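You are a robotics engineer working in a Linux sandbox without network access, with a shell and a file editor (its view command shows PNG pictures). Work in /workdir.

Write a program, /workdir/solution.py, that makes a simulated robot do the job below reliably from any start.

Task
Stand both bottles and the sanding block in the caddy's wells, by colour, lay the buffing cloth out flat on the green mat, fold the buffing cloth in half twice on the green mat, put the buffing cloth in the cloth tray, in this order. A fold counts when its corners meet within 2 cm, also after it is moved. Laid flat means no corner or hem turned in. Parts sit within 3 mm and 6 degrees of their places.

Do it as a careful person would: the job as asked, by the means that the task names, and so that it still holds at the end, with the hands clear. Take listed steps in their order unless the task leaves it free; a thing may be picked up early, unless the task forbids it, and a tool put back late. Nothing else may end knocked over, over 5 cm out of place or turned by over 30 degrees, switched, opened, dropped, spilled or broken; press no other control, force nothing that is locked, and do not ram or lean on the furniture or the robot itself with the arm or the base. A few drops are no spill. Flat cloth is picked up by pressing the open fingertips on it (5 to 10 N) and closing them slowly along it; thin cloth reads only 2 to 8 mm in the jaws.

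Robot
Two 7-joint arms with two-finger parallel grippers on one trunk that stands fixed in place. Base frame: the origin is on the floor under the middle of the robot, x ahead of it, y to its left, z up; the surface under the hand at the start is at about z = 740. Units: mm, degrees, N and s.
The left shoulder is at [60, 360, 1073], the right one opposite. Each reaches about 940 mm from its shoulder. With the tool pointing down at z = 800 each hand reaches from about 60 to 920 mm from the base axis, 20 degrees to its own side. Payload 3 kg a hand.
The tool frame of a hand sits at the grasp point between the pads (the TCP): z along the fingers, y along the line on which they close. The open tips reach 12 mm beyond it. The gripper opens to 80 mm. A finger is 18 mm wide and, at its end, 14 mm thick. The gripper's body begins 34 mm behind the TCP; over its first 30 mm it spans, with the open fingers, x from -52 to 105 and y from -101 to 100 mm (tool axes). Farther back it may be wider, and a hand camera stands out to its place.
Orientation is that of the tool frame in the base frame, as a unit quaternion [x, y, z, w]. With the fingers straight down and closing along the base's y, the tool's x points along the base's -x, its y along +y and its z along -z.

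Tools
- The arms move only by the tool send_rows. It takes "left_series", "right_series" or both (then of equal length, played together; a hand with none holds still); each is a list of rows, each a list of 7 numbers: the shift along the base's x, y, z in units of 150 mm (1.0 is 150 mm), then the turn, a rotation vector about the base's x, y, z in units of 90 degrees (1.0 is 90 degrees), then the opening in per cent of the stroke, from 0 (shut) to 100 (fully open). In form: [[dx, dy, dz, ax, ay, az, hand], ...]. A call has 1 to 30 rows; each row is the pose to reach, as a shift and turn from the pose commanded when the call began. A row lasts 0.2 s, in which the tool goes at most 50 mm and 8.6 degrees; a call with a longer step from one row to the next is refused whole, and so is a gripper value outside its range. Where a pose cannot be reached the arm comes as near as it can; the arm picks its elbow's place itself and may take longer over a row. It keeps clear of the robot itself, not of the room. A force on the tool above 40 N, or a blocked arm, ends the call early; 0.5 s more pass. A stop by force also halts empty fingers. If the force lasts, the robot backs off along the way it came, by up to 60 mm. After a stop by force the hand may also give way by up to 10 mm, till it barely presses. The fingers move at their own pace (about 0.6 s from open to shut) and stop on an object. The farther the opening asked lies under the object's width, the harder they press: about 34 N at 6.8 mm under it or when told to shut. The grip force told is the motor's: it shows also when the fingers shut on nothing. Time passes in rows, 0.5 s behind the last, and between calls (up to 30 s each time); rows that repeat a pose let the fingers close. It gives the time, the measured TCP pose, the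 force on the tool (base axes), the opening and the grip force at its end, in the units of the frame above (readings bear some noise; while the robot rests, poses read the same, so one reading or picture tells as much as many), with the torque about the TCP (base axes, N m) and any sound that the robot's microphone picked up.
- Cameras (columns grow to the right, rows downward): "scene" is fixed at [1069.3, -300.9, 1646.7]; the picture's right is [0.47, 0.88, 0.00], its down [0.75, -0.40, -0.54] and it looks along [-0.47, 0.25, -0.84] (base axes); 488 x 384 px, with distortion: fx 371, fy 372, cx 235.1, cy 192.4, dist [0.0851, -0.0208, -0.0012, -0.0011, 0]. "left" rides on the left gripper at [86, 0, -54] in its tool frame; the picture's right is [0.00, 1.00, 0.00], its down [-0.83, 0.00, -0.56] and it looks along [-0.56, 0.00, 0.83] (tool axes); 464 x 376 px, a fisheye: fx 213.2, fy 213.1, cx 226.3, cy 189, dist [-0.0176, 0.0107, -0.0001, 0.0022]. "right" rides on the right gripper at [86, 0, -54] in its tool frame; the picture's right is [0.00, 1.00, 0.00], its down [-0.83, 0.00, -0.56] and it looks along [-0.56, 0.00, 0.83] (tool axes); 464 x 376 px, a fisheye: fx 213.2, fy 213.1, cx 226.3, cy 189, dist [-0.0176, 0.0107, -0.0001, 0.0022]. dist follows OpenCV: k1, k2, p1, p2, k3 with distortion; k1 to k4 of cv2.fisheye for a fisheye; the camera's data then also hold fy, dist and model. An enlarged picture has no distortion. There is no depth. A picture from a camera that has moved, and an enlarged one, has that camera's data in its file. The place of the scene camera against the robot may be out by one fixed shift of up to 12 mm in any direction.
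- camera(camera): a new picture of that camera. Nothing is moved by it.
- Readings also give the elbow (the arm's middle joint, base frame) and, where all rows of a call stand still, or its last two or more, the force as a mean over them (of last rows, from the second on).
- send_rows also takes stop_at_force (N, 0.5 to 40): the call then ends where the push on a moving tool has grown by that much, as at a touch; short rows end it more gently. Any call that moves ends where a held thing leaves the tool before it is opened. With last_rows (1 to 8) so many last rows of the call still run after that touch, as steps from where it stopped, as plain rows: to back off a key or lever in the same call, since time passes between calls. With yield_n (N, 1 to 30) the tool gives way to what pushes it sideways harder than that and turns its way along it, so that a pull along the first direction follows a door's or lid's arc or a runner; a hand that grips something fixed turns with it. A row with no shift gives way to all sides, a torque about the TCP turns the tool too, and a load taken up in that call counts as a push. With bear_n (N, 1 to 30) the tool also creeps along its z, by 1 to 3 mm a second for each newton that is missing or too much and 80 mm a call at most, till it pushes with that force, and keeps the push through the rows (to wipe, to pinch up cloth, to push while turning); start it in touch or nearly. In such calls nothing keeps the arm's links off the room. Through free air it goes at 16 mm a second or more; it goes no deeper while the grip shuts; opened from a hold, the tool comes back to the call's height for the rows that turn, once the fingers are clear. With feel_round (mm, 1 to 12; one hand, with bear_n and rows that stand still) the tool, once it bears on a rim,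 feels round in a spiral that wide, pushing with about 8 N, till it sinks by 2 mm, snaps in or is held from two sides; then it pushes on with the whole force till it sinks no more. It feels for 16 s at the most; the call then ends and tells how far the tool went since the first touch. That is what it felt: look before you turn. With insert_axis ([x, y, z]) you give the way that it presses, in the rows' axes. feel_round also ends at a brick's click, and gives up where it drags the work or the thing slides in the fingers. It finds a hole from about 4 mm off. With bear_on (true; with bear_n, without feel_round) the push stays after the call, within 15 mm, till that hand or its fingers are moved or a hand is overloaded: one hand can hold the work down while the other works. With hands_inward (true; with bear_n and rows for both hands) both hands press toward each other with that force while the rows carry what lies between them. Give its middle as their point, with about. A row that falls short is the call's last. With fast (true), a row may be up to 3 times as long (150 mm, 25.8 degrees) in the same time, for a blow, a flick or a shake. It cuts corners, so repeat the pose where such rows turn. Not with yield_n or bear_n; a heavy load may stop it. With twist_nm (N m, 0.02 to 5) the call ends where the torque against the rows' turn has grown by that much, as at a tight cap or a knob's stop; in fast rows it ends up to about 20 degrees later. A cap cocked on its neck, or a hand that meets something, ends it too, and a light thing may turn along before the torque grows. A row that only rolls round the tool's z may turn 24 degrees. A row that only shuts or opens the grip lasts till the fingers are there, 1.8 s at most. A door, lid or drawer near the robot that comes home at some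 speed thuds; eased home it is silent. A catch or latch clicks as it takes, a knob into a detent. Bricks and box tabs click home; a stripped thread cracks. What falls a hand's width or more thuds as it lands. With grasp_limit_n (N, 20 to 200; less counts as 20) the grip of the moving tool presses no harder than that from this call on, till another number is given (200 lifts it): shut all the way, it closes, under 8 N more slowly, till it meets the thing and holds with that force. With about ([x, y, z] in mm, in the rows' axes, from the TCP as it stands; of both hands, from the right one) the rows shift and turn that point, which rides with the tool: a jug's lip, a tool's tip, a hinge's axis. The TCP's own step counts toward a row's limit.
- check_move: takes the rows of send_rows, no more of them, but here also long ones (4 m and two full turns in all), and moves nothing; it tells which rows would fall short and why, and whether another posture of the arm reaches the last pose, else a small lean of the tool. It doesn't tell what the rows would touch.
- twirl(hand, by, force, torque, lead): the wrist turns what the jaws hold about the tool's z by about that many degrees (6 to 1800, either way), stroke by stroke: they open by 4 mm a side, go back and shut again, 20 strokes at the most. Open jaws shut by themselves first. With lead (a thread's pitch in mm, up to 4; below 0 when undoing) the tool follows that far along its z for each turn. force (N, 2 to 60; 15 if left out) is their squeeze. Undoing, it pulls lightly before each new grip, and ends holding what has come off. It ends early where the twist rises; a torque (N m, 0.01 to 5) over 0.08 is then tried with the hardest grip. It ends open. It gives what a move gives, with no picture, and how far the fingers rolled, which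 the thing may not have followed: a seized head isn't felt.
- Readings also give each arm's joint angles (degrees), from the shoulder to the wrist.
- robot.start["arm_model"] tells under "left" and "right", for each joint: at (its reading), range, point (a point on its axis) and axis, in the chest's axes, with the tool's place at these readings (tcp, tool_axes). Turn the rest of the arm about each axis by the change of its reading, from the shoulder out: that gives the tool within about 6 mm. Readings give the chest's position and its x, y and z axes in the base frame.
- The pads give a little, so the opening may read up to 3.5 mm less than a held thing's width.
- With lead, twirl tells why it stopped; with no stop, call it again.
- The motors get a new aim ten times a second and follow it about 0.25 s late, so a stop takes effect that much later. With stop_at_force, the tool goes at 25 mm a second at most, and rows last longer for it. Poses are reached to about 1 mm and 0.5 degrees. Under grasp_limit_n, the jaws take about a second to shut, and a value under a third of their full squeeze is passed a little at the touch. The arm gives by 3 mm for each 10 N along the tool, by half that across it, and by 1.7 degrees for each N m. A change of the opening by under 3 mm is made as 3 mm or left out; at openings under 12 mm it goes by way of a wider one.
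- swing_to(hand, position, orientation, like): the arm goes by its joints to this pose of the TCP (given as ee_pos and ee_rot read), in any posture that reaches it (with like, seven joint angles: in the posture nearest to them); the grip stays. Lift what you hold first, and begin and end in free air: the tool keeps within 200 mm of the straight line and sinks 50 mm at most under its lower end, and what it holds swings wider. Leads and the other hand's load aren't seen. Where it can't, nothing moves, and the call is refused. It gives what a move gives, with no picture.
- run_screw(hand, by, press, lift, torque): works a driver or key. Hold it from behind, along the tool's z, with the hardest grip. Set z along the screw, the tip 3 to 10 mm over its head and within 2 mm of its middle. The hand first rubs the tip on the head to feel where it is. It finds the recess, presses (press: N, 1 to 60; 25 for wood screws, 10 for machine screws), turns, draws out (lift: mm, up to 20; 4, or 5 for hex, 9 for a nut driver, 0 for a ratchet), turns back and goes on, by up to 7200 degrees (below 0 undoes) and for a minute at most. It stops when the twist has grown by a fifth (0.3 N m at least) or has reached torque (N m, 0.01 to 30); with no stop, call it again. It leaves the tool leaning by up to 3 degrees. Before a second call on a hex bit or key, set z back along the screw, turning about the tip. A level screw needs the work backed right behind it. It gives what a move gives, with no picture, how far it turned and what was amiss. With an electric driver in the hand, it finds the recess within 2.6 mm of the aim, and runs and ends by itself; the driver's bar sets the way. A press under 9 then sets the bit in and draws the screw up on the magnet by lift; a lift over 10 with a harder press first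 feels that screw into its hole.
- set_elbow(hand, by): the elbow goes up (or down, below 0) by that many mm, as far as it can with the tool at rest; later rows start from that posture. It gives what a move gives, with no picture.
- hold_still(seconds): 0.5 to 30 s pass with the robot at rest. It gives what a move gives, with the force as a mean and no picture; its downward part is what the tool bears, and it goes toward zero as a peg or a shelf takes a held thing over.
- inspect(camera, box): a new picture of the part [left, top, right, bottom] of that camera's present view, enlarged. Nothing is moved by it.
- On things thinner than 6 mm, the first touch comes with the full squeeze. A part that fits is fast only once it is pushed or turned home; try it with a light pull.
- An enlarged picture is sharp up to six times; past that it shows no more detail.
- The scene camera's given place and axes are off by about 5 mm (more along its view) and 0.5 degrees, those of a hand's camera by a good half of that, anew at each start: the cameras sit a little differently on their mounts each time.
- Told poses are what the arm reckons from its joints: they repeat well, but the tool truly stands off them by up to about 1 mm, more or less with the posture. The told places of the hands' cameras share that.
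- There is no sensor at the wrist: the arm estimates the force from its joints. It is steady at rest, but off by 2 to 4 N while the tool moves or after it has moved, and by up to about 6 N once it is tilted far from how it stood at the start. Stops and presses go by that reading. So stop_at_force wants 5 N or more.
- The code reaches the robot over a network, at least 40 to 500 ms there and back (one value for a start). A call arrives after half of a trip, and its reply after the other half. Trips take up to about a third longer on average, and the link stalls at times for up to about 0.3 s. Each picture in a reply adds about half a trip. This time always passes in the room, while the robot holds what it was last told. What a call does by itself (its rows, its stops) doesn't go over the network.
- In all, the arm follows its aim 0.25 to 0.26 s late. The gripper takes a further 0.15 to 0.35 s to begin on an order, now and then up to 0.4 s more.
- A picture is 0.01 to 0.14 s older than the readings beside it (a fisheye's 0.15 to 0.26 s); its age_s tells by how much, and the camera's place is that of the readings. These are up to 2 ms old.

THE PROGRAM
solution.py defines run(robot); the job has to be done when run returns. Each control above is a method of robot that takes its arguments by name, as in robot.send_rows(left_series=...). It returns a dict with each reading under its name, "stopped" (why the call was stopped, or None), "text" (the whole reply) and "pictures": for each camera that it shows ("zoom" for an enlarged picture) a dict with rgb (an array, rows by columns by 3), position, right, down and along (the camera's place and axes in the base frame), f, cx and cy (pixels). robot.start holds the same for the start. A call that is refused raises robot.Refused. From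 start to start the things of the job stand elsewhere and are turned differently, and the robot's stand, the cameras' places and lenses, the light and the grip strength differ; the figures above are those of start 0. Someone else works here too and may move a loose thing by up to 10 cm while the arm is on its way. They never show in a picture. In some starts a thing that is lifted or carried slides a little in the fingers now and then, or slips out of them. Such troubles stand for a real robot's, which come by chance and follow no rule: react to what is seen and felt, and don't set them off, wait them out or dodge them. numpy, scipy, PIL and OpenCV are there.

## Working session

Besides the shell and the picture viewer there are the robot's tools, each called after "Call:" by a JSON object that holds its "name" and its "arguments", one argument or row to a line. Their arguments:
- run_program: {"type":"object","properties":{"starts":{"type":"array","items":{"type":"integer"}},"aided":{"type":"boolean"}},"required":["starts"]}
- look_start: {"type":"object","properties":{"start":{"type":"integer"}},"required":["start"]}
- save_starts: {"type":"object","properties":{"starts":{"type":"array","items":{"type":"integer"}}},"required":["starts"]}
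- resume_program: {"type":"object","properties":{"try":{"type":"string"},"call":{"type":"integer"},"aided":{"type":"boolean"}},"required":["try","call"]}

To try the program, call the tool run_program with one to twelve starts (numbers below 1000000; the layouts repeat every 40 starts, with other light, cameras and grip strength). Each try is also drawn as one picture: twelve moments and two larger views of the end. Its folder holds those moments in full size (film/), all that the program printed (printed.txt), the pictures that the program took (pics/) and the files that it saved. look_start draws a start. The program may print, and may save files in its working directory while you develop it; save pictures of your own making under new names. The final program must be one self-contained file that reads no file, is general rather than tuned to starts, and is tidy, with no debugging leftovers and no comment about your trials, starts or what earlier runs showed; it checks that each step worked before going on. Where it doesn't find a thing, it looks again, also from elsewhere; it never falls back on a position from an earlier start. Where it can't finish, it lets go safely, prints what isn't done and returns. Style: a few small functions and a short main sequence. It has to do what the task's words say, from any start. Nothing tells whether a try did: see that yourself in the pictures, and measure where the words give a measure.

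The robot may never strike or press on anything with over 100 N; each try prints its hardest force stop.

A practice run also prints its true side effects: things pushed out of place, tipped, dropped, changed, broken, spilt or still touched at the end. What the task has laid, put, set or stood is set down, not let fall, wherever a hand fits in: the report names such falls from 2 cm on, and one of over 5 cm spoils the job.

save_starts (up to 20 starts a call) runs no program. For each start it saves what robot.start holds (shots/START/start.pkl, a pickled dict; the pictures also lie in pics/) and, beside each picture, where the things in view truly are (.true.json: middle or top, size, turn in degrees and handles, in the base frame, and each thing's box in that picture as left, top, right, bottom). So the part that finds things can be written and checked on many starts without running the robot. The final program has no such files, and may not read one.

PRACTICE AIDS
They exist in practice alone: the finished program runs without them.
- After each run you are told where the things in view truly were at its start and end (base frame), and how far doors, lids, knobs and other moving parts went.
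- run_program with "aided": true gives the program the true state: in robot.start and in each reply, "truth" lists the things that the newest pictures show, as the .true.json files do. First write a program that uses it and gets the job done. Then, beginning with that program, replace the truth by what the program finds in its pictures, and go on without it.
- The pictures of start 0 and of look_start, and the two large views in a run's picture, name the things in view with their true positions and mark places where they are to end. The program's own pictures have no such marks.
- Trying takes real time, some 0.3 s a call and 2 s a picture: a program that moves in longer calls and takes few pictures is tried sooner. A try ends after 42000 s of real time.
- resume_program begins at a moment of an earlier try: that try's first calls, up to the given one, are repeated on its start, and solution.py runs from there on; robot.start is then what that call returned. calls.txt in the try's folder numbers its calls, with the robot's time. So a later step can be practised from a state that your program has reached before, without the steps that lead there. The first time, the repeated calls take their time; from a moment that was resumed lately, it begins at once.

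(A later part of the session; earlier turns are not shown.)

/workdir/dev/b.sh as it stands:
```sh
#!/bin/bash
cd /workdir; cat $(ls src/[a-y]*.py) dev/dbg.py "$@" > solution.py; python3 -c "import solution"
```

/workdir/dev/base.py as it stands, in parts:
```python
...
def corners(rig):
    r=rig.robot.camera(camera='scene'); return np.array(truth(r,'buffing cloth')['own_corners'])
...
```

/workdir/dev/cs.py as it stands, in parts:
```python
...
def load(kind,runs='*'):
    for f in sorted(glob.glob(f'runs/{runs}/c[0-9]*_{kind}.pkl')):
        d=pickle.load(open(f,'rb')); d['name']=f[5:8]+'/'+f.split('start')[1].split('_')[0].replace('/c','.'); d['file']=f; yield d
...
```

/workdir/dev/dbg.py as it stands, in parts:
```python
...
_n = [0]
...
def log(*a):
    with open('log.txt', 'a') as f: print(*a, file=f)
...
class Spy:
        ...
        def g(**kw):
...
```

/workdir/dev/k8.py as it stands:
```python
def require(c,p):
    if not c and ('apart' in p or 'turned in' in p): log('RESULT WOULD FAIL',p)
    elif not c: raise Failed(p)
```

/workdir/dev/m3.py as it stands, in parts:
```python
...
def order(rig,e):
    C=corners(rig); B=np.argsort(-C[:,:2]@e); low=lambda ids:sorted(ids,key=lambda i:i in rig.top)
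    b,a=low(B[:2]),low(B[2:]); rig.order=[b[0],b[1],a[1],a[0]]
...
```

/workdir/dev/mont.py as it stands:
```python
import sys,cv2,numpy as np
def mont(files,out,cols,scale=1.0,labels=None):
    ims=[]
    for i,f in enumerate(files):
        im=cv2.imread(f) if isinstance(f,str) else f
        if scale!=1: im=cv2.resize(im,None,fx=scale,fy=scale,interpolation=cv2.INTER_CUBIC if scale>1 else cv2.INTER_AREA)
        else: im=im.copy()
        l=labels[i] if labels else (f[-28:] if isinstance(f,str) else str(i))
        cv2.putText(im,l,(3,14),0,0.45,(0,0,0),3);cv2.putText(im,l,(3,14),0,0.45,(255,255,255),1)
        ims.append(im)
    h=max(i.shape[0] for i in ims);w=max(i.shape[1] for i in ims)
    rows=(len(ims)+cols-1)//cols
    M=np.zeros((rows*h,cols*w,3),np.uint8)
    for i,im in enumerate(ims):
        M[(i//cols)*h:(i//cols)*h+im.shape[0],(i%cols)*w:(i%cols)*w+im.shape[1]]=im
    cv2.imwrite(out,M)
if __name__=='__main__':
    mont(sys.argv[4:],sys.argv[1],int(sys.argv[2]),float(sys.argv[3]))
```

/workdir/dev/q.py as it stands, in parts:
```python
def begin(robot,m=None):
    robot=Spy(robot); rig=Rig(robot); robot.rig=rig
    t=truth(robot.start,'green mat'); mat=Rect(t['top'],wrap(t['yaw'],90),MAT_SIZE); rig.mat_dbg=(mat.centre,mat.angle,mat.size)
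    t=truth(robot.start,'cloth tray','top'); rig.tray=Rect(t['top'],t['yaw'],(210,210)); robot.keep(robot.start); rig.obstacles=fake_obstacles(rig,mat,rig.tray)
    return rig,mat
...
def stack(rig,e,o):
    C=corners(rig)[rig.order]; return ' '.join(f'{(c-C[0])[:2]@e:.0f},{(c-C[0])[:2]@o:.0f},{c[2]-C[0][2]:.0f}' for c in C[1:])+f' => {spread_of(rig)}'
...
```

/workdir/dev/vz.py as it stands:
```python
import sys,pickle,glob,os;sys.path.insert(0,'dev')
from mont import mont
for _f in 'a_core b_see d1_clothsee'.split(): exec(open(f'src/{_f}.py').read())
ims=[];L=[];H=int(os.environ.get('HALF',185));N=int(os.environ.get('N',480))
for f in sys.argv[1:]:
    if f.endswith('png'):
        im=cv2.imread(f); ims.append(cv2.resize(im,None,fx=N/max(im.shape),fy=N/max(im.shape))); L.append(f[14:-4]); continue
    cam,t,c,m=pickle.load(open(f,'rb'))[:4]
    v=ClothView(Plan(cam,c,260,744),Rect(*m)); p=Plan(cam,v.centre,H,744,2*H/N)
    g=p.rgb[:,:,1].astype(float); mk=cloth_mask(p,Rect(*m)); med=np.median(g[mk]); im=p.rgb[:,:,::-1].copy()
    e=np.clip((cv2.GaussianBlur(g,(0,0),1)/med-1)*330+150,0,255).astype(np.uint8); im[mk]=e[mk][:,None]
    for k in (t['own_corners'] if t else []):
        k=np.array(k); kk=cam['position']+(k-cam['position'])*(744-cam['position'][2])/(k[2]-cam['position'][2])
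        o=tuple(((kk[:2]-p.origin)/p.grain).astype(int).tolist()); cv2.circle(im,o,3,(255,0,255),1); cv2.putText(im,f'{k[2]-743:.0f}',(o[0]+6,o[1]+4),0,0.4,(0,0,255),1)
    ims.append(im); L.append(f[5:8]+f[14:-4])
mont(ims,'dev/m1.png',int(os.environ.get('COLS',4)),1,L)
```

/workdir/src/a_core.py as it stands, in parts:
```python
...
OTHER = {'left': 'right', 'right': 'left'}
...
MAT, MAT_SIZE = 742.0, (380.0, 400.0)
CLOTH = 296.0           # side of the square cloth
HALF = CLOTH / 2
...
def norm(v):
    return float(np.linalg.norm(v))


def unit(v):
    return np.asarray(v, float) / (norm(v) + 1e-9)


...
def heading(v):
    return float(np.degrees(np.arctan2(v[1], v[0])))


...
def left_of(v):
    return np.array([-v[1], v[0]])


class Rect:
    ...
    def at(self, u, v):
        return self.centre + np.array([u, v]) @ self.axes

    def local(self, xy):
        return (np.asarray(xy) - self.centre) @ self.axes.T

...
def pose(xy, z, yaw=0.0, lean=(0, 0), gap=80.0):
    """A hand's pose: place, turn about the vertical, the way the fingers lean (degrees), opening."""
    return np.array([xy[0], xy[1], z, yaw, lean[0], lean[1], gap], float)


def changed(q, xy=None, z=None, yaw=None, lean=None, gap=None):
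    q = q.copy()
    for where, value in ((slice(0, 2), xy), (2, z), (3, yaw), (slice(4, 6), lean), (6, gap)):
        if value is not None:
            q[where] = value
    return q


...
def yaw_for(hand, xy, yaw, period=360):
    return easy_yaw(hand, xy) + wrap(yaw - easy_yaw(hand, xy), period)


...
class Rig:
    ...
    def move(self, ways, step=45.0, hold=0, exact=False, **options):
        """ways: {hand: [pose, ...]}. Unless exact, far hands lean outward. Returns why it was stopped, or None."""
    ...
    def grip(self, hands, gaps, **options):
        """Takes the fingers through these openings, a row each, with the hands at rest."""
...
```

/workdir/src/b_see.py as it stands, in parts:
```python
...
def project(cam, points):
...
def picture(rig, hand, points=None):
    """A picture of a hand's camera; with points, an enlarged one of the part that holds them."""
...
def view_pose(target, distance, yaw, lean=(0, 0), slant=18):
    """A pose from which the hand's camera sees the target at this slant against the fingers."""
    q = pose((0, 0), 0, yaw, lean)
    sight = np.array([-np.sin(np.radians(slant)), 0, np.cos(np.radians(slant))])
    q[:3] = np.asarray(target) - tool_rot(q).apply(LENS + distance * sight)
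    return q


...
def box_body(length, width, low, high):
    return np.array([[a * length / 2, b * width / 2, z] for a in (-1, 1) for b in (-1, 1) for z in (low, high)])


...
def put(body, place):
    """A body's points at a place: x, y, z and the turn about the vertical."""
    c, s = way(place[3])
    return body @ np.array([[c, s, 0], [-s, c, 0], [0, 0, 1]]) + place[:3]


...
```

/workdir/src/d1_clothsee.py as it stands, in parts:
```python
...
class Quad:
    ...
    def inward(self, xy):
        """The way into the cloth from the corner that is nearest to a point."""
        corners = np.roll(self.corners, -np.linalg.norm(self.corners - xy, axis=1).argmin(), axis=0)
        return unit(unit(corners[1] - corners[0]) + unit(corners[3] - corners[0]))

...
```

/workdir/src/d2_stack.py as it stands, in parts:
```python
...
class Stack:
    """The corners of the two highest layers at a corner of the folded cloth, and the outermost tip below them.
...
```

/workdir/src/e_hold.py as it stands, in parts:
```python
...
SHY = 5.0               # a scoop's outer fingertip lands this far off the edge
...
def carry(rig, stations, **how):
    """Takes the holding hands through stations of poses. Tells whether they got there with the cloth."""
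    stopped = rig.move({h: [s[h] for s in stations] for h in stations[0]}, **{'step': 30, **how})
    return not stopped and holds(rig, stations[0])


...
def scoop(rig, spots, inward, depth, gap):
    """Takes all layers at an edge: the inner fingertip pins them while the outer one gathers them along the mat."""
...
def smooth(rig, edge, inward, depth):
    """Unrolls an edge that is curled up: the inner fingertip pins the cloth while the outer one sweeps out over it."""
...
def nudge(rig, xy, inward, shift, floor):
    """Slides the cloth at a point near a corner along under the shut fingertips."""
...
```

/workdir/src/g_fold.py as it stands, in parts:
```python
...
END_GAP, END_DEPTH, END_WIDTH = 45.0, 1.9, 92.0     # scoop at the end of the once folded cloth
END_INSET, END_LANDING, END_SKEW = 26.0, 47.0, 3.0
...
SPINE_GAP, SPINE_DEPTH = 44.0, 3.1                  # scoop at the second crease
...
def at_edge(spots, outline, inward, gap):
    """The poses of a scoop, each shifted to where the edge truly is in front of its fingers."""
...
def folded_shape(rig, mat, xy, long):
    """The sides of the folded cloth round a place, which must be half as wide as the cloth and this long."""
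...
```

```bash
cd /workdir; cat > dev/r.sh <<'EOF'
#!/bin/bash
for d in runs/$1_start*; do echo -n "== ${d#*start} $(grep -c '  -> ' $d/log.txt)r "; grep -E 'RESULT (flat|strip|square|tray|FAILED)' $d/log.txt | sed -e 's/RESULT //' -e 's/ | given.*//' -e 's/flat.* \(0\.[0-9]*\|1\.0\) .* call \([0-9]*\).*/F\1@\2/' -e 's/strip//' -e 's/square/SQ/' -e 's/^tray/T/' -e 's/ real.*//' | cut -c1-90 | tr '\n' ';' | sed -e 's/ ;/;/g'; echo; done
EOF
chmod +x dev/r.sh; dev/r.sh 153
```

```text
== 0 4r F0.97@195;A -3,-16,3;A 30,3,4;A 2,13,-2;A -1,19,-2;B -21,16,0;B -4,1,4;SQ -12,16,6 -10,-0,9 -32,-12,11 =35/36;SQ -1,21,0 4,6,7 -13,-4,10 =28/30;T -3,17,4 -16,7,8 -31,-11,9 =40/41;T -3,19,3 -14,13,7 -29,-5,10 =36/37;T 6,24,0 1,27,2 -14,11,9 =27/27;
== 1 4r F0.96@165;A -7,-16,-4;A 18,12,-2;B 3,-7,6;B -1,-0,14;SQ 2,0,9 -4,-4,29 -68,-0,11 =70/70;SQ 3,-1,7 7,-11,29 -53,-6,11 =60/63;SQ 5,-0,7 9,-12,29 -51,-7,10 =60/63;T 2,-1,2 15,-10,20 3,3,12 =18/27;T 10,-7,2 26,-20,19 17,-10,12 =33/38;T 16,-15,-1 35,-24,15 28,-19,9 =43/45;
== 12 0r 
== 13 4r F0.98@224;A -5,-11,1;A 22,11,2;B -8,-7,2;B -7,1,1;B -3,8,1;SQ -4,5,0 4,16,0 -1,6,11 =16/16;T -2,1,2 3,3,5 -10,-4,12 =15/16;T 3,1,2 6,6,5 -5,1,9 =12/13;
== 14 3r F0.98@164;A 6,-1,5;A 18,11,0;B 6,-10,10;B -1,-0,10;SQ 3,-4,3 6,15,11 -8,13,19 =20/25;SQ 5,-8,2 10,10,10 -3,7,18 =18/23;SQ 5,-8,2 11,10,9 -3,7,18 =19/23;SQ 5,-7,3 10,10,10 -4,6,18 =17/22;T 6,-7,7 1,4,15 -17,-1,22 =24/28;T 11,-10,3 14,1,13 -2,-3,21 =17/24;
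== 15 6r F0.97@216;A 14,2,-6;B 1,-3,2;B 2,-3,1;SQ -8,14,2 -1,-6,27 2,-11,12 =27/33;SQ -9,18,0 -4,4,28 -1,-0,14 =20/32;T -3,28,0 -5,8,21 -16,8,7 =28/29;T -3,31,0 -6,22,20 -18,23,5 =31/31;
== 16 12r F0.95@304;A -1,-17,7;A 17,11,6;B -6,4,-1;B 6,-2,2;SQ 12,-45,-5 -9,-102,0 -12,-86,5 =102/102;SQ 23,-44,-4 -4,-110,11 -6,-95,20 =110/111;SQ 27,-40,-2 -0,-123,11 2,-107,21 =123/123;SQ 27,-41,-3 -0,-123,11 2,-107,21 =123/123;FAILED the cloth is not folded in half;
== 18 5r F0.96@228;A 11,-7,1;A 19,12,0;B 2,-2,3;B -2,2,0;SQ 2,-2,1 -8,6,2 -19,7,5 =23/24;SQ 4,-4,1 -7,5,2 -10,2,7 =15/16;SQ 4,-4,1 -6,4,2 -8,1,7 =13/14;T 2,-1,2 -18,-4,3 -30,-2,6 =32/33;T 11,-3,4 -4,-5,3 -9,-3,8 =19/20;
== 3 5r F0.96@302;A -3,-17,5;A 20,11,5;B -3,-3,2;B -0,2,7;SQ 2,0,5 -13,-14,3 -20,-1,23 =22/31;SQ 2,0,5 5,-20,2 -1,-3,21 =20/26;T 5,-6,9 5,-30,3 -4,-33,21 =34/40;T 12,3,5 12,-15,2 5,-15,24 =19/29;
== 5 0r 
== 7 5r F0.96@229;A 4,-1,2;A 22,11,-3;B -4,-2,10;B 2,1,6;SQ 2,-0,3 14,1,5 7,2,8 =14/15;SQ 2,-0,3 12,1,6 -2,4,7 =14/14;T 1,-1,3 16,-5,4 3,-5,6 =17/18;T 3,-1,3 20,-5,4 11,-7,8 =21/21;
== 9 4r F0.97@174;A 10,-1,3;A 19,8,2;B -1,-10,-3;B -5,-5,1;B -2,-3,5;SQ 0,-5,7 -17,1,17 -30,4,13 =31/33;SQ 9,-8,7 -2,0,16 -15,3,14 =26/27;SQ 13,-10,6 4,-1,15 -8,2,14 =24/25;T 3,-9,5 -6,-4,14 -23,-1,10 =27/27;T 8,-9,5 4,-4,17 -10,-1,12 =20/21;
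```

```bash
cd /workdir; cat > dev/vs.py <<'EOF'
import sys,pickle,glob,os;sys.path.insert(0,'dev')
from mont import mont
for _f in 'a_core b_see'.split(): exec(open(f'src/{_f}.py').read())
ims=[];L=[];N=int(os.environ.get('N',300));K=int(os.environ.get('CAM',1))
for f in sys.argv[1:]:
    if f.endswith('png'):
        im=cv2.imread(f); ims.append(cv2.resize(im,None,fx=N/im.shape[1],fy=N/im.shape[1])); L.append(f[14:-4]); continue
    d=pickle.load(open(f,'rb')); cam=d['cams'][K]; im=cam['rgb'][:,:,::-1]; s=N/im.shape[1]
    im=cv2.resize(im,None,fx=s,fy=s,interpolation=cv2.INTER_AREA); g=im[:,:,1].astype(float); m=(im[:,:,2]>1.25*g)
    if m.sum()>100: im[m]=np.clip((g/np.median(g[m])-1)*220+160,0,255)[m][:,None]
    for i,c in zip(d['ids'],((0,0,255),(0,255,255),(255,128,0),(255,0,255))): cv2.circle(im,tuple((project(cam,d['C'][i])[0]*s).astype(int).tolist()),3,c,1)
    ims.append(np.ascontiguousarray(im[::-1,::-1])); L.append(f[14:-4])
mont(ims,'dev/m1.png',int(os.environ.get('COLS',5)),1,L)
EOF
F=""; for s in 0 1 3 14 15 16 9; do d=runs/153_start$s; F="$F $(ls $d/d*_s.png | head -1) $(ls $d/c*_square.pkl | head -1)  $(ls $d/c*_square.pkl | tail -1) $(ls $d/c*_[st][qr]*.pkl | tail -1)"; done; COLS=4 N=370 python3 dev/vs.py $F; python3 -c "
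import cv2; print(cv2.imread('/workdir/dev/m1.png').shape)"
```

```text
(2590, 1480, 3)
```

View /workdir/dev/m1.png

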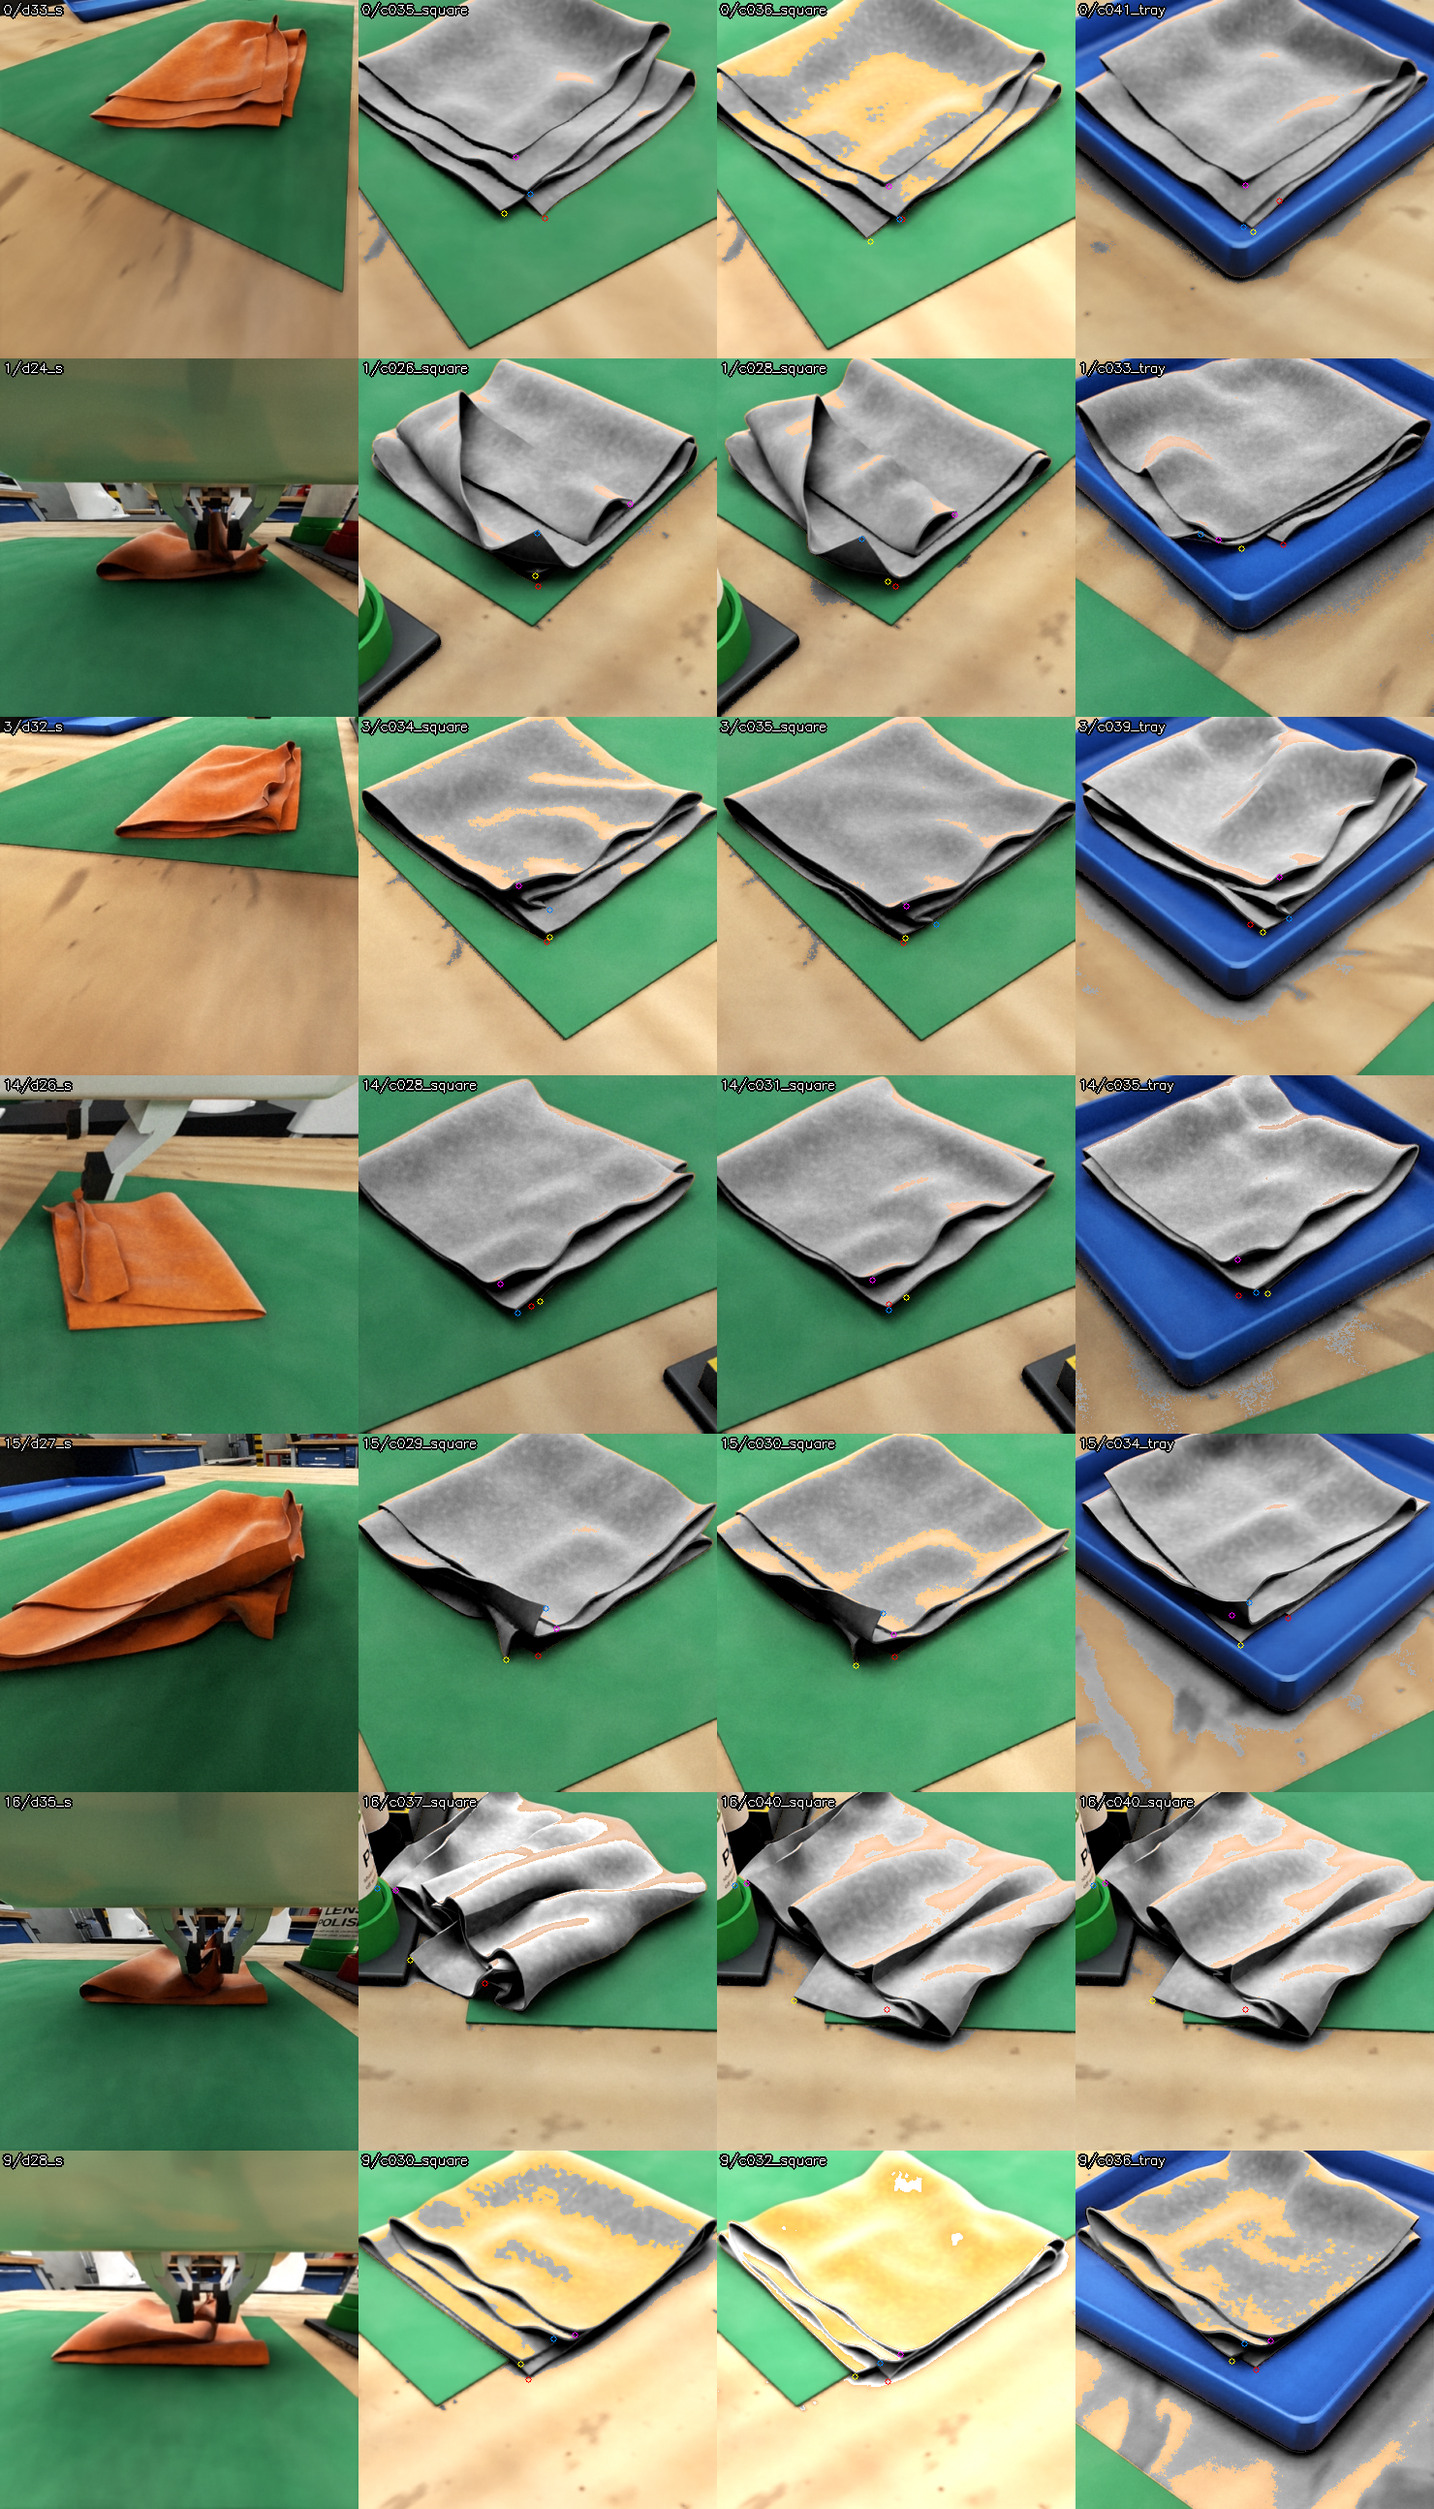

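```bash
cd /workdir; for s in 1 9 14 16 15 0; do echo == $s; sed -n '/fold again/,/RESULT square/p' runs/153_start$s/log.txt | grep -v -E 'level|pressed|quad|changed by as much' | cut -c1-140; done
```

```text
== 1
fold again 170 [50, 86, 100, 88, 34]
settle left [16.8, -34.3, -20.1, 131.8, -10.9, 80.9, 1.5] -> [-9.7, -31.9, 0.6, 132.3, 0.3, 79.3, -9.5] 1.6 None
  depth [1.8 1.9] 45.0
  shut [7.5, 3.8] call 260
  NO ROOM right [531.0, 221.0, 780.0, -3.0, 22.0, -1.0, 60.0]
  smooth left [611. 199.] 1
  call 264 right hand out of reach, approached as far as the arm can: row 3 (row 3: the arm would meet the other arm; short by 40.0 mm and 0
settle right [17.4, 46.6, 40.8, 95.6, -64.9, 50.0, 93.8] -> [-9.8, -31.8, 0.7, 132.2, 0.2, 79.6, -9.0] 4.1 None
  smooth left [545. 203.] 4
  smooth left [521. 204.] 6
d25_s t 668.2 call 285 [79.8, 15.5] [[502, 221, 752], [506, 215, 772], [495, 151, 754], [502, 219, 743]] 0.24
RESULT shape [143. 156.] 19 12 call 285
RESULT square 2,0,9 -4,-4,29 -68,-0,11 =70/70 | given 0,-0 seen -13,11,11(66) -12,12,11(77) -31,1,8(83) @ 289
== 9
fold again 74 [50, 86, 100, 88, 34]
  depth [1.6 1.8] 45.0
  STOP call 286 stopped in row 11 (right hand): the held thing left the tool; the commanded pose is now the measured one
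  shut [9.5, 2.1] call 287
  NO ROOM left [583.0, 265.0, 794.0, -167.0, -21.0, -5.0, 60.0]
  smooth left [578. 236.] 2
  call 291 right hand out of reach, approached as far as the arm can: row 3 (row 3: the arm would meet the other arm; short by 4.0 mm and 0.
settle right [39.8, 33.3, 13.3, 102.4, -39.7, 33.1, 68.7] -> [-9.9, -31.8, 0.7, 132.2, 0.4, 79.6, -9.6] 3.1 None
  smooth left [514. 222.] 3
  smooth right [490. 216.] 7
settle left [29.8, -37.4, -29.4, 131.4, -17.5, 82.8, 8.0] -> [-9.7, -31.8, 0.6, 132.3, 0.2, 79.4, -9.3] 2.2 None
d29_s t 775.5 call 315 [77.7, 78.0] [[472, 197, 755], [472, 210, 759], [475, 228, 749], [470, 227, 742]] 0.28
RESULT shape [155. 160.] 9 7 call 315
RESULT square 0,-5,7 -17,1,17 -30,4,13 =31/33 | given -1,2 seen 0,-5,9(84) -20,3,15(60) -30,3,14(84) @ 319
== 14
fold again 179 [50, 86, 100, 88, 34]
  depth [2.  1.8] 45.0
  shut [10.6, 3.4] call 259
  smooth left [730.  48.] 2
  call 264 right hand out of reach, approached as far as the arm can: row 1 (row 1: the arm would meet the other arm; short by 33.0 mm and 0
settle right [12.6, 38.8, 17.3, 105.9, -56.6, 18.7, 62.8] -> [-9.5, -31.7, 0.5, 132.2, 0.1, 79.5, -8.9] 2.9 None
  smooth left [665.  34.] 2
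  smooth left [642.  29.] 2
settle left [42.7, 48.8, -33.7, 61.8, 23.3, 88.0, -10.4] -> [22.7, 44.2, 0.5, 62.5, -0.4, 85.5, 0.0] 1.8 None
d27_s t 619.4 call 286 [77.8, 59.6] [[613, 16, 762], [613, 2, 754], [631, 8, 746], [627, 10, 743]] 0.28
RESULT shape [157. 159.] 19 15 call 286
RESULT square 3,-4,3 6,15,11 -8,13,19 =20/25 | given -1,2 seen 3,14,8(47) 4,15,11(93) -13,13,15(79) @ 290
== 16
fold again 173 [50, 86, 100, 88, 34]
  depth [1.5 1.7] 45.0
  shut [8.9, 3.0] call 400
  NO ROOM left [646.0, 269.0, 794.0, -170.0, -22.0, -4.0, 60.0]
  smooth left [640. 241.] 1
  call 404 right hand out of reach, approached as far as the arm can: row 2 (row 2: the arm would meet the other arm; short by 7.0 mm and 0.
settle right [29.8, 47.6, 23.8, 88.2, -51.1, 38.7, 72.7] -> [-9.9, -31.7, 0.8, 132.2, 0.4, 79.6, -9.3] 3.7 None
  smooth left [575. 230.] 1
  smooth left [551. 226.] 2
settle left [34.7, 25.0, -19.2, 96.0, 8.0, 72.6, -5.1] -> [18.7, 23.8, -0.5, 96.0, 0.0, 72.2, 0.0] 1.8 None
d36_s t 1149.1 call 426 [77.8, 15.7] [[545, 307, 751], [532, 262, 756], [587, 329, 761], [593, 344, 756]] 0.27
RESULT shape [155. 159.] 17 18 call 426
RESULT square 12,-45,-5 -9,-102,0 -12,-86,5 =102/102 | given -11,24 seen 6,-7,-10(58) -7,24,-3(51) -23,-14,-13(-161) @ 430
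== 15
fold again 217 [50, 86, 100, 88, 48]
  depth [1.5 2. ] 45.0
  STOP call 303 stopped in row 11 (right hand): the held thing left the tool; the commanded pose is now the measured one
  shut [4.8, 3.2] call 304
  smooth left [744. -66.] 6
  call 309 right hand out of reach, approached as far as the arm can: row 1 (row 1: the arm would meet the other arm; short by 43.0 mm and 0
settle right [-36.0, 52.4, 56.5, 114.1, -130.4, 27.9, 96.3] -> [-10.0, -31.9, 0.7, 132.3, 0.4, 79.5, -9.5] 4.1 None
  smooth right [681. -85.] 1
  smooth right [658. -92.] 1
settle right [16.1, 45.3, 20.3, 63.3, -14.2, 81.9, 6.0] -> [29.0, 43.5, -0.6, 64.0, 0.4, 80.5, -0.1] 1.6 None
d28_s t 849.2 call 332 [77.6, 78.0] [[656, -104, 755], [650, -104, 770], [629, -106, 745], [645, -107, 743]] 0.26
RESULT shape [151. 157.] 11 6 call 332
RESULT square -8,14,2 -1,-6,27 2,-11,12 =27/33 | given 3,4 seen 0,-0,1(77) 1,-3,10(76) 2,-12,13(86) @ 336
== 0
fold again 107 [50, 86, 100, 88, 34]
settle right [15.4, -33.7, -18.8, 131.9, -10.5, 80.7, 1.5] -> [-9.6, -31.5, 0.5, 132.0, 0.2, 79.7, -9.1] 2.3 None
  depth [1.7 1.5] 45.0
  shut [9.9, 2.5] call 320
  smooth right [ 586. -124.] 1
  smooth right [ 522. -141.] 1
  smooth right [ 499. -147.] 4
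settle right [-13.7, 25.8, 49.9, 104.5, -19.1, 71.8, 13.3] -> [23.3, 17.8, 7.7, 105.2, -2.3, 69.3, 1.4] 2.1 None
d34_s t 758.4 call 346 [77.5, 77.7] [[486, -169, 743], [491, -135, 754], [484, -159, 752], [468, -161, 749]] 0.28
RESULT shape [157. 161.] 12 11 call 346
RESULT square -12,16,6 -10,-0,9 -32,-12,11 =35/36 | given -3,2 seen -12,16,8(87) -12,-0,8(93) -35,-12,10(89) @ 350
```

```bash
cd /workdir; grep -E 'RESULT (strip|shape)' runs/153_start14/log.txt | cut -c1-140 | head -7; cat dev/s2.sh; cat > dev/n1.py <<'EOF'
INSET1=72
def side_pic(rig,hand,xy,name='v'):
    _n[0]+=1; cv2.imwrite(f'd{_n[0]:02d}_{name}.png',picture(rig,hand,put(box_body(200,200,0,70),[*xy,MAT,0]))['rgb'][::-1,::-1,::-1])
def setup(robot):
    rig,mat=begin(robot); side=rig.side=int(np.sign(mat.local(rig.tray.centre)[1]))
    strip=folded_shape(rig,mat,mat.at(-70,0),CLOTH); a,b=strip.corners[[3,0]][::side]; C=corners(rig)
    e=unit(b-a); ia=np.argsort(C[:,:2]@e); top,sec=ia[:2]; bot=[i for i in ia[2:] if (i-top)%2][0]; th=[i for i in ia[2:] if i!=bot][0]
    rig.order=[bot,th,sec,top]; rig.top=[th,sec]
    return rig,mat,strip,C[top,:2],C[bot,:2]
def run(robot):
    rig,mat,strip,a,b=setup(robot); inward=unit(b-a); across=-left_of(inward)*np.sign(inward[1])
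    hand='left' if rig.side>0 else 'right'; eye=OTHER[hand]
    start=a+INSET1*across
    q=pose(start+(END_GAP-SHY)*inward,MAT+17,yaw_for(hand,start,heading(inward)+90,180),gap=0)
    scoop(rig,at_edge({hand:q},strip.outline,inward,END_GAP),inward,END_DEPTH,END_GAP)
    mid=b-75*inward+75*across; d=unit(across-0.5*inward)
    v=view_pose([*mid,MAT],400,yaw_for(eye,mid,heading(d)),slant=52); rig.move({eye:[changed(v,z=1100),v]})
    for run_,z in ((68,50),(105,86),(HALF,100),(195,88),(norm(b-a)-END_LANDING,34)):
        carry(rig,[{hand:changed(q,xy=start+run_*inward,z=MAT+z)}],step=18,exact=True)
        if run_>110: side_pic(rig,eye,mid)
    log('RESULT held',stack(rig,inward,-across),rig.robot.calls)
    rig.grip([hand],[16]); q=rig.aim[hand]
    rig.move({hand:[changed(q,xy=q[:2]+r*inward,z=q[2]+up,gap=gap) for r,up,gap in ((22,0,60),(50,4,60),(65,25,60),(65,70,60))]},step=10)
    side_pic(rig,eye,mid); log('RESULT rel',stack(rig,inward,-across))
    for inset in (72,20,125):
        smooth(rig,b-14*inward+inset*across,-inward,SPINE_DEPTH)
        Stack(rig,b,unit(across-inward),MAT)
EOF
dev/b.sh dev/q.py dev/k8.py dev/n1.py; cat > dev/s3.sh <<'EOF'
#!/bin/bash
d=$(ls -d runs/*/ | sort | tail -1); grep -E "${1:-RESULT}" $d/log.txt | grep -v 'changed by as much' | sed -e 's/RESULT //' | cut -c1-150
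python3 dev/vs.py $(ls $d/d*.png $d/c*.pkl 2>/dev/null | sed 's#//#/#' | awk -F/ '{n=substr($3,2)+0; print n, $0}' | sort -n | cut -d' ' -f2 | tail -${LAST:-12})
EOF
chmod +x dev/s3.sh
```

```text
RESULT shape [151. 301.] 10 7 call 216
RESULT stripA 6,-1,5  | given -0,2 seen -0,-0,3(43) -1,-0,3(96) 6,-2,6(90) @ 220
RESULT stripA 18,11,0  | given -0,2 seen -2,-0,3(40) -2,-1,3(73) 16,12,5(92) @ 229
RESULT stripB 6,-10,10  | given 2,3 seen 2,1,5(40) 2,1,5(71) 8,-10,12(91) @ 233
RESULT stripB -1,-0,10  | given -1,1 seen 1,1,4(43) -0,1,3(90) -1,-2,11(92) @ 242
RESULT shape [151. 298.] 7 6 call 244
RESULT shape [157. 159.] 19 15 call 286
#!/bin/bash
cd /workdir; d=$(ls -d runs/* | tail -1); grep 'RESULT\|  nudge\|STOP\|ROOM\|  shut' $d/log.txt | grep -v 'as was asked' | sed 's/RESULT //; s/-0\b/0/g; s/\.0\b//g' | cut -c1-150; N=${N:-300} COLS=${COLS:-6} python3 dev/vz.py $(ls $d/d[0-9]*_*.p* | sort -V | grep -E "${1:-.}")
```

Call:
{"name": "resume_program", "arguments": {
  "try": "153_start14",
  "call": 242,
  "aided": true
}}

```text
start 14: the program ran to its end; ended at 612 s after 55 calls; force stops 0; side effects: none; picture: runs/154_start14/film.png
truly, at the start (base frame, mm): polish bottle middle [871.0, -199.0, 790.0], turned -47.0 degrees; sealant bottle middle [648.0, -206.0, 786.0], turned 137.0 degrees; sanding block middle [717.0, -303.0, 763.0], turned -109.0 degrees; buffing cloth middle [632.0, 199.0, 761.0], its own corners [[674.0, 166.0, 743.0], [711.0, 243.0, 762.0], [582.0, 173.0, 743.0], [610.0, 106.0, 743.0]], 22% lying open; green mat top [709.0, 166.0, 742.0], turned 81.0 degrees; cloth tray top [820.0, 501.0, 744.0], turned 94.0 degrees; red plug middle [605.0, -339.0, 746.0], turned 81.0 degrees; right lamp cluster middle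 [498.0, -394.0, 804.0], turned 81.0 degrees; red plug middle [598.0, -388.0, 746.0], turned 81.0 degrees; red test lead middle [719.0, -382.0, 742.0]; polishing caddy middle [738.0, -111.0, 754.0], turned 171.0 degrees; blue plug middle [590.0, -438.0, 746.0], turned 81.0 degrees; blue test lead middle [704.0, -481.0, 742.0]; blue plug middle [583.0, -487.0, 746.0], turned 81.0 degrees; green plug middle [575.0, -537.0, 746.0], turned 81.0 degrees; breakout box middle [458.0, -595.0, 786.0], turned 81.0 degrees
truly, at the end (base frame, mm): polish bottle middle [800.0, -121.0, 798.0], turned -19.0 degrees; sealant bottle middle [742.0, -111.0, 794.0], turned 84.0 degrees; sanding block middle [681.0, -102.0, 771.0], turned 171.0 degrees; buffing cloth middle [676.0, 100.0, 746.0], its own corners [[616.0, 38.0, 763.0], [616.0, 23.0, 753.0], [629.0, 9.0, 752.0], [626.0, 11.0, 743.0]], 28% lying open; green mat top [709.0, 166.0, 742.0], turned 81.0 degrees; cloth tray top [820.0, 501.0, 744.0], turned 94.0 degrees; polishing caddy middle [738.0, -111.0, 754.0], turned 171.0 degrees; red plug middle [605.0, -339.0, 746.0], turned 81.0 degrees; right lamp cluster middle [498.0, -394.0, 804.0], turned 81.0 degrees; red plug middle [598.0, -388.0, 746.0], turned 81.0 degrees; wiring chart middle [305.0, -572.0, 930.0], turned 81.0 degrees; red test lead middle [719.0, -382.0, 742.0]; blue plug middle [590.0, -438.0, 746.0], turned 81.0 degrees; blue plug middle [583.0, -487.0, 746.0], turned 81.0 degrees; blue test lead middle [704.0, -481.0, 742.0]; breakout box middle [458.0, -595.0, 786.0], turned 81.0 degrees
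```

```bash
cd /workdir; COLS=4 N=370 dev/s3.sh 'RESULT|shut|STOP'
```

```text
shape [148. 293.] 7 6 call 5
  shut [5.6] call 12
held 0,-2,10 -80,-1,37 -79,-14,13 => (80, 88) 21
rel 0,-1,9 -17,11,10 -23,1,21 => (23, 31)
square 0,-1,9 -16,11,10 -24,2,20 =24/31 | given 0,0 seen -2,-2,3(73) -19,12,3(79) -33,4,6(81) @ 35
square 3,-2,8 -13,9,10 -27,4,20 =30/34 | given 0,0 seen 1,-1,5(72) -17,11,3(83) -34,6,8(72) @ 45
square 3,-2,9 -14,7,10 -29,4,20 =32/35 | given 0,0 seen 2,-2,6(75) -17,9,5(85) -37,4,7(61) @ 55
```

View /workdir/dev/m1.png

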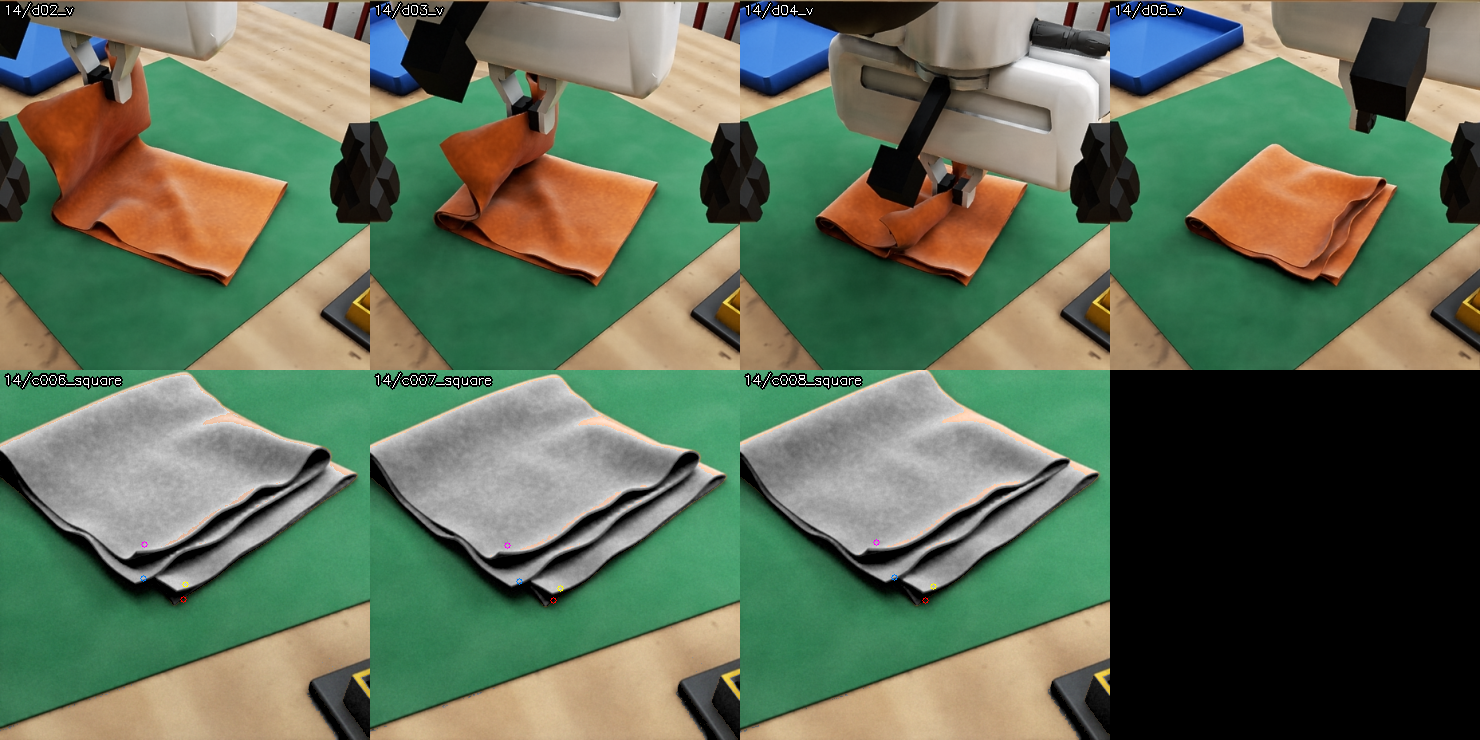

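```bash
cd /workdir; python3 - <<'EOF'
s=open('dev/n1.py').read()
s=s.replace("INSET1=72","INSET1=72;END_LANDING=30").replace("if run_>110: side_pic","if run_>200: side_pic")
s=s[:s.index("    for inset in (72")]+'''    d=unit(across-inward); Stack(rig,b,d,MAT)
    for back,sh in ((8,0.01),(25,25)):
        nudge(rig,corners(rig)[rig.order[3],:2]+back*d,d,-sh*d,MAT) if sh<1 else smooth(rig,corners(rig)[rig.order[3],:2]-6*d,d,SPINE_DEPTH)
        Stack(rig,b,d,MAT)
'''
open('dev/n1.py','w').write(s)
EOF
dev/b.sh dev/q.py dev/k8.py dev/n1.py
```

```text
(no output)
```

Call:
{"name": "resume_program", "arguments": {
  "try": "153_start14",
  "call": 242,
  "aided": true
}}

```text
start 14: the program ran to its end; ended at 589 s after 45 calls; force stops 0; side effects: none; picture: runs/155_start14/film.png
truly, at the start (base frame, mm): polish bottle middle [871.0, -199.0, 790.0], turned -47.0 degrees; sealant bottle middle [648.0, -206.0, 786.0], turned 137.0 degrees; sanding block middle [717.0, -303.0, 763.0], turned -109.0 degrees; buffing cloth middle [632.0, 199.0, 761.0], its own corners [[674.0, 166.0, 743.0], [711.0, 243.0, 762.0], [582.0, 173.0, 743.0], [610.0, 106.0, 743.0]], 22% lying open; green mat top [709.0, 166.0, 742.0], turned 81.0 degrees; cloth tray top [820.0, 501.0, 744.0], turned 94.0 degrees; red plug middle [605.0, -339.0, 746.0], turned 81.0 degrees; right lamp cluster middle [498.0, -394.0, 804.0], turned 81.0 degrees; red plug middle [598.0, -388.0, 746.0], turned 81.0 degrees; red test lead middle [719.0, -382.0, 742.0]; polishing caddy middle [738.0, -111.0, 754.0], turned 171.0 degrees; blue plug middle [590.0, -438.0, 746.0], turned 81.0 degrees; blue test lead middle [704.0, -481.0, 742.0]; blue plug middle [583.0, -487.0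, 746.0], turned 81.0 degrees; green plug middle [575.0, -537.0, 746.0], turned 81.0 degrees; breakout box middle [458.0, -595.0, 786.0], turned 81.0 degrees
truly, at the end (base frame, mm): polish bottle middle [800.0, -121.0, 798.0], turned -19.0 degrees; sealant bottle middle [742.0, -111.0, 794.0], turned 84.0 degrees; sanding block middle [681.0, -102.0, 771.0], turned 171.0 degrees; buffing cloth middle [678.0, 91.0, 747.0], its own corners [[619.0, 16.0, 762.0], [616.0, 9.0, 753.0], [626.0, 10.0, 747.0], [626.0, 10.0, 743.0]], 27% lying open; green mat top [709.0, 166.0, 742.0], turned 81.0 degrees; cloth tray top [820.0, 501.0, 744.0], turned 94.0 degrees; polishing caddy middle [738.0, -111.0, 754.0], turned 171.0 degrees; red plug middle [605.0, -339.0, 746.0], turned 81.0 degrees; right lamp cluster middle [498.0, -394.0, 804.0], turned 81.0 degrees; red plug middle [598.0, -388.0, 746.0], turned 81.0 degrees; wiring chart middle [305.0, -572.0, 930.0], turned 81.0 degrees; red test lead middle [719.0, -382.0, 742.0]; blue plug middle [590.0, -438.0, 746.0], turned 81.0 degrees; blue plug middle [583.0, -487.0, 746.0], turned 81.0 degrees; blue test lead middle [704.0, -481.0, 742.0]; breakout box middle [458.0, -595.0, 786.0], turned 81.0 degrees
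```

```bash
cd /workdir; COLS=5 N=300 dev/s3.sh 'RESULT|shut|STOP|nudge'
```

```text
shape [148. 292.] 7 6 call 5
  shut [5.6] call 12
held 1,-2,10 -63,-2,35 -61,-13,11 => (65, 72) 19
rel 2,-1,9 -12,9,27 -33,3,26 => (36, 42)
square 0,0,5 -2,9,13 -11,1,23 =13/26 | given -1,-0 seen -2,8,9(56) -4,16,15(72) -20,5,6(88) @ 26
  nudge [-0. -0.] 5.3 0.3 1.4
square 0,0,4 -1,10,10 -12,1,20 =13/23 | given -1,-0 seen -3,9,0(47) -5,13,5(80) -21,6,6(89) @ 35
square 0,0,4 -1,10,10 -7,6,19 =10/21 | given -1,-0 seen -2,8,1(44) -5,12,4(91) -14,7,8(86) @ 45
```

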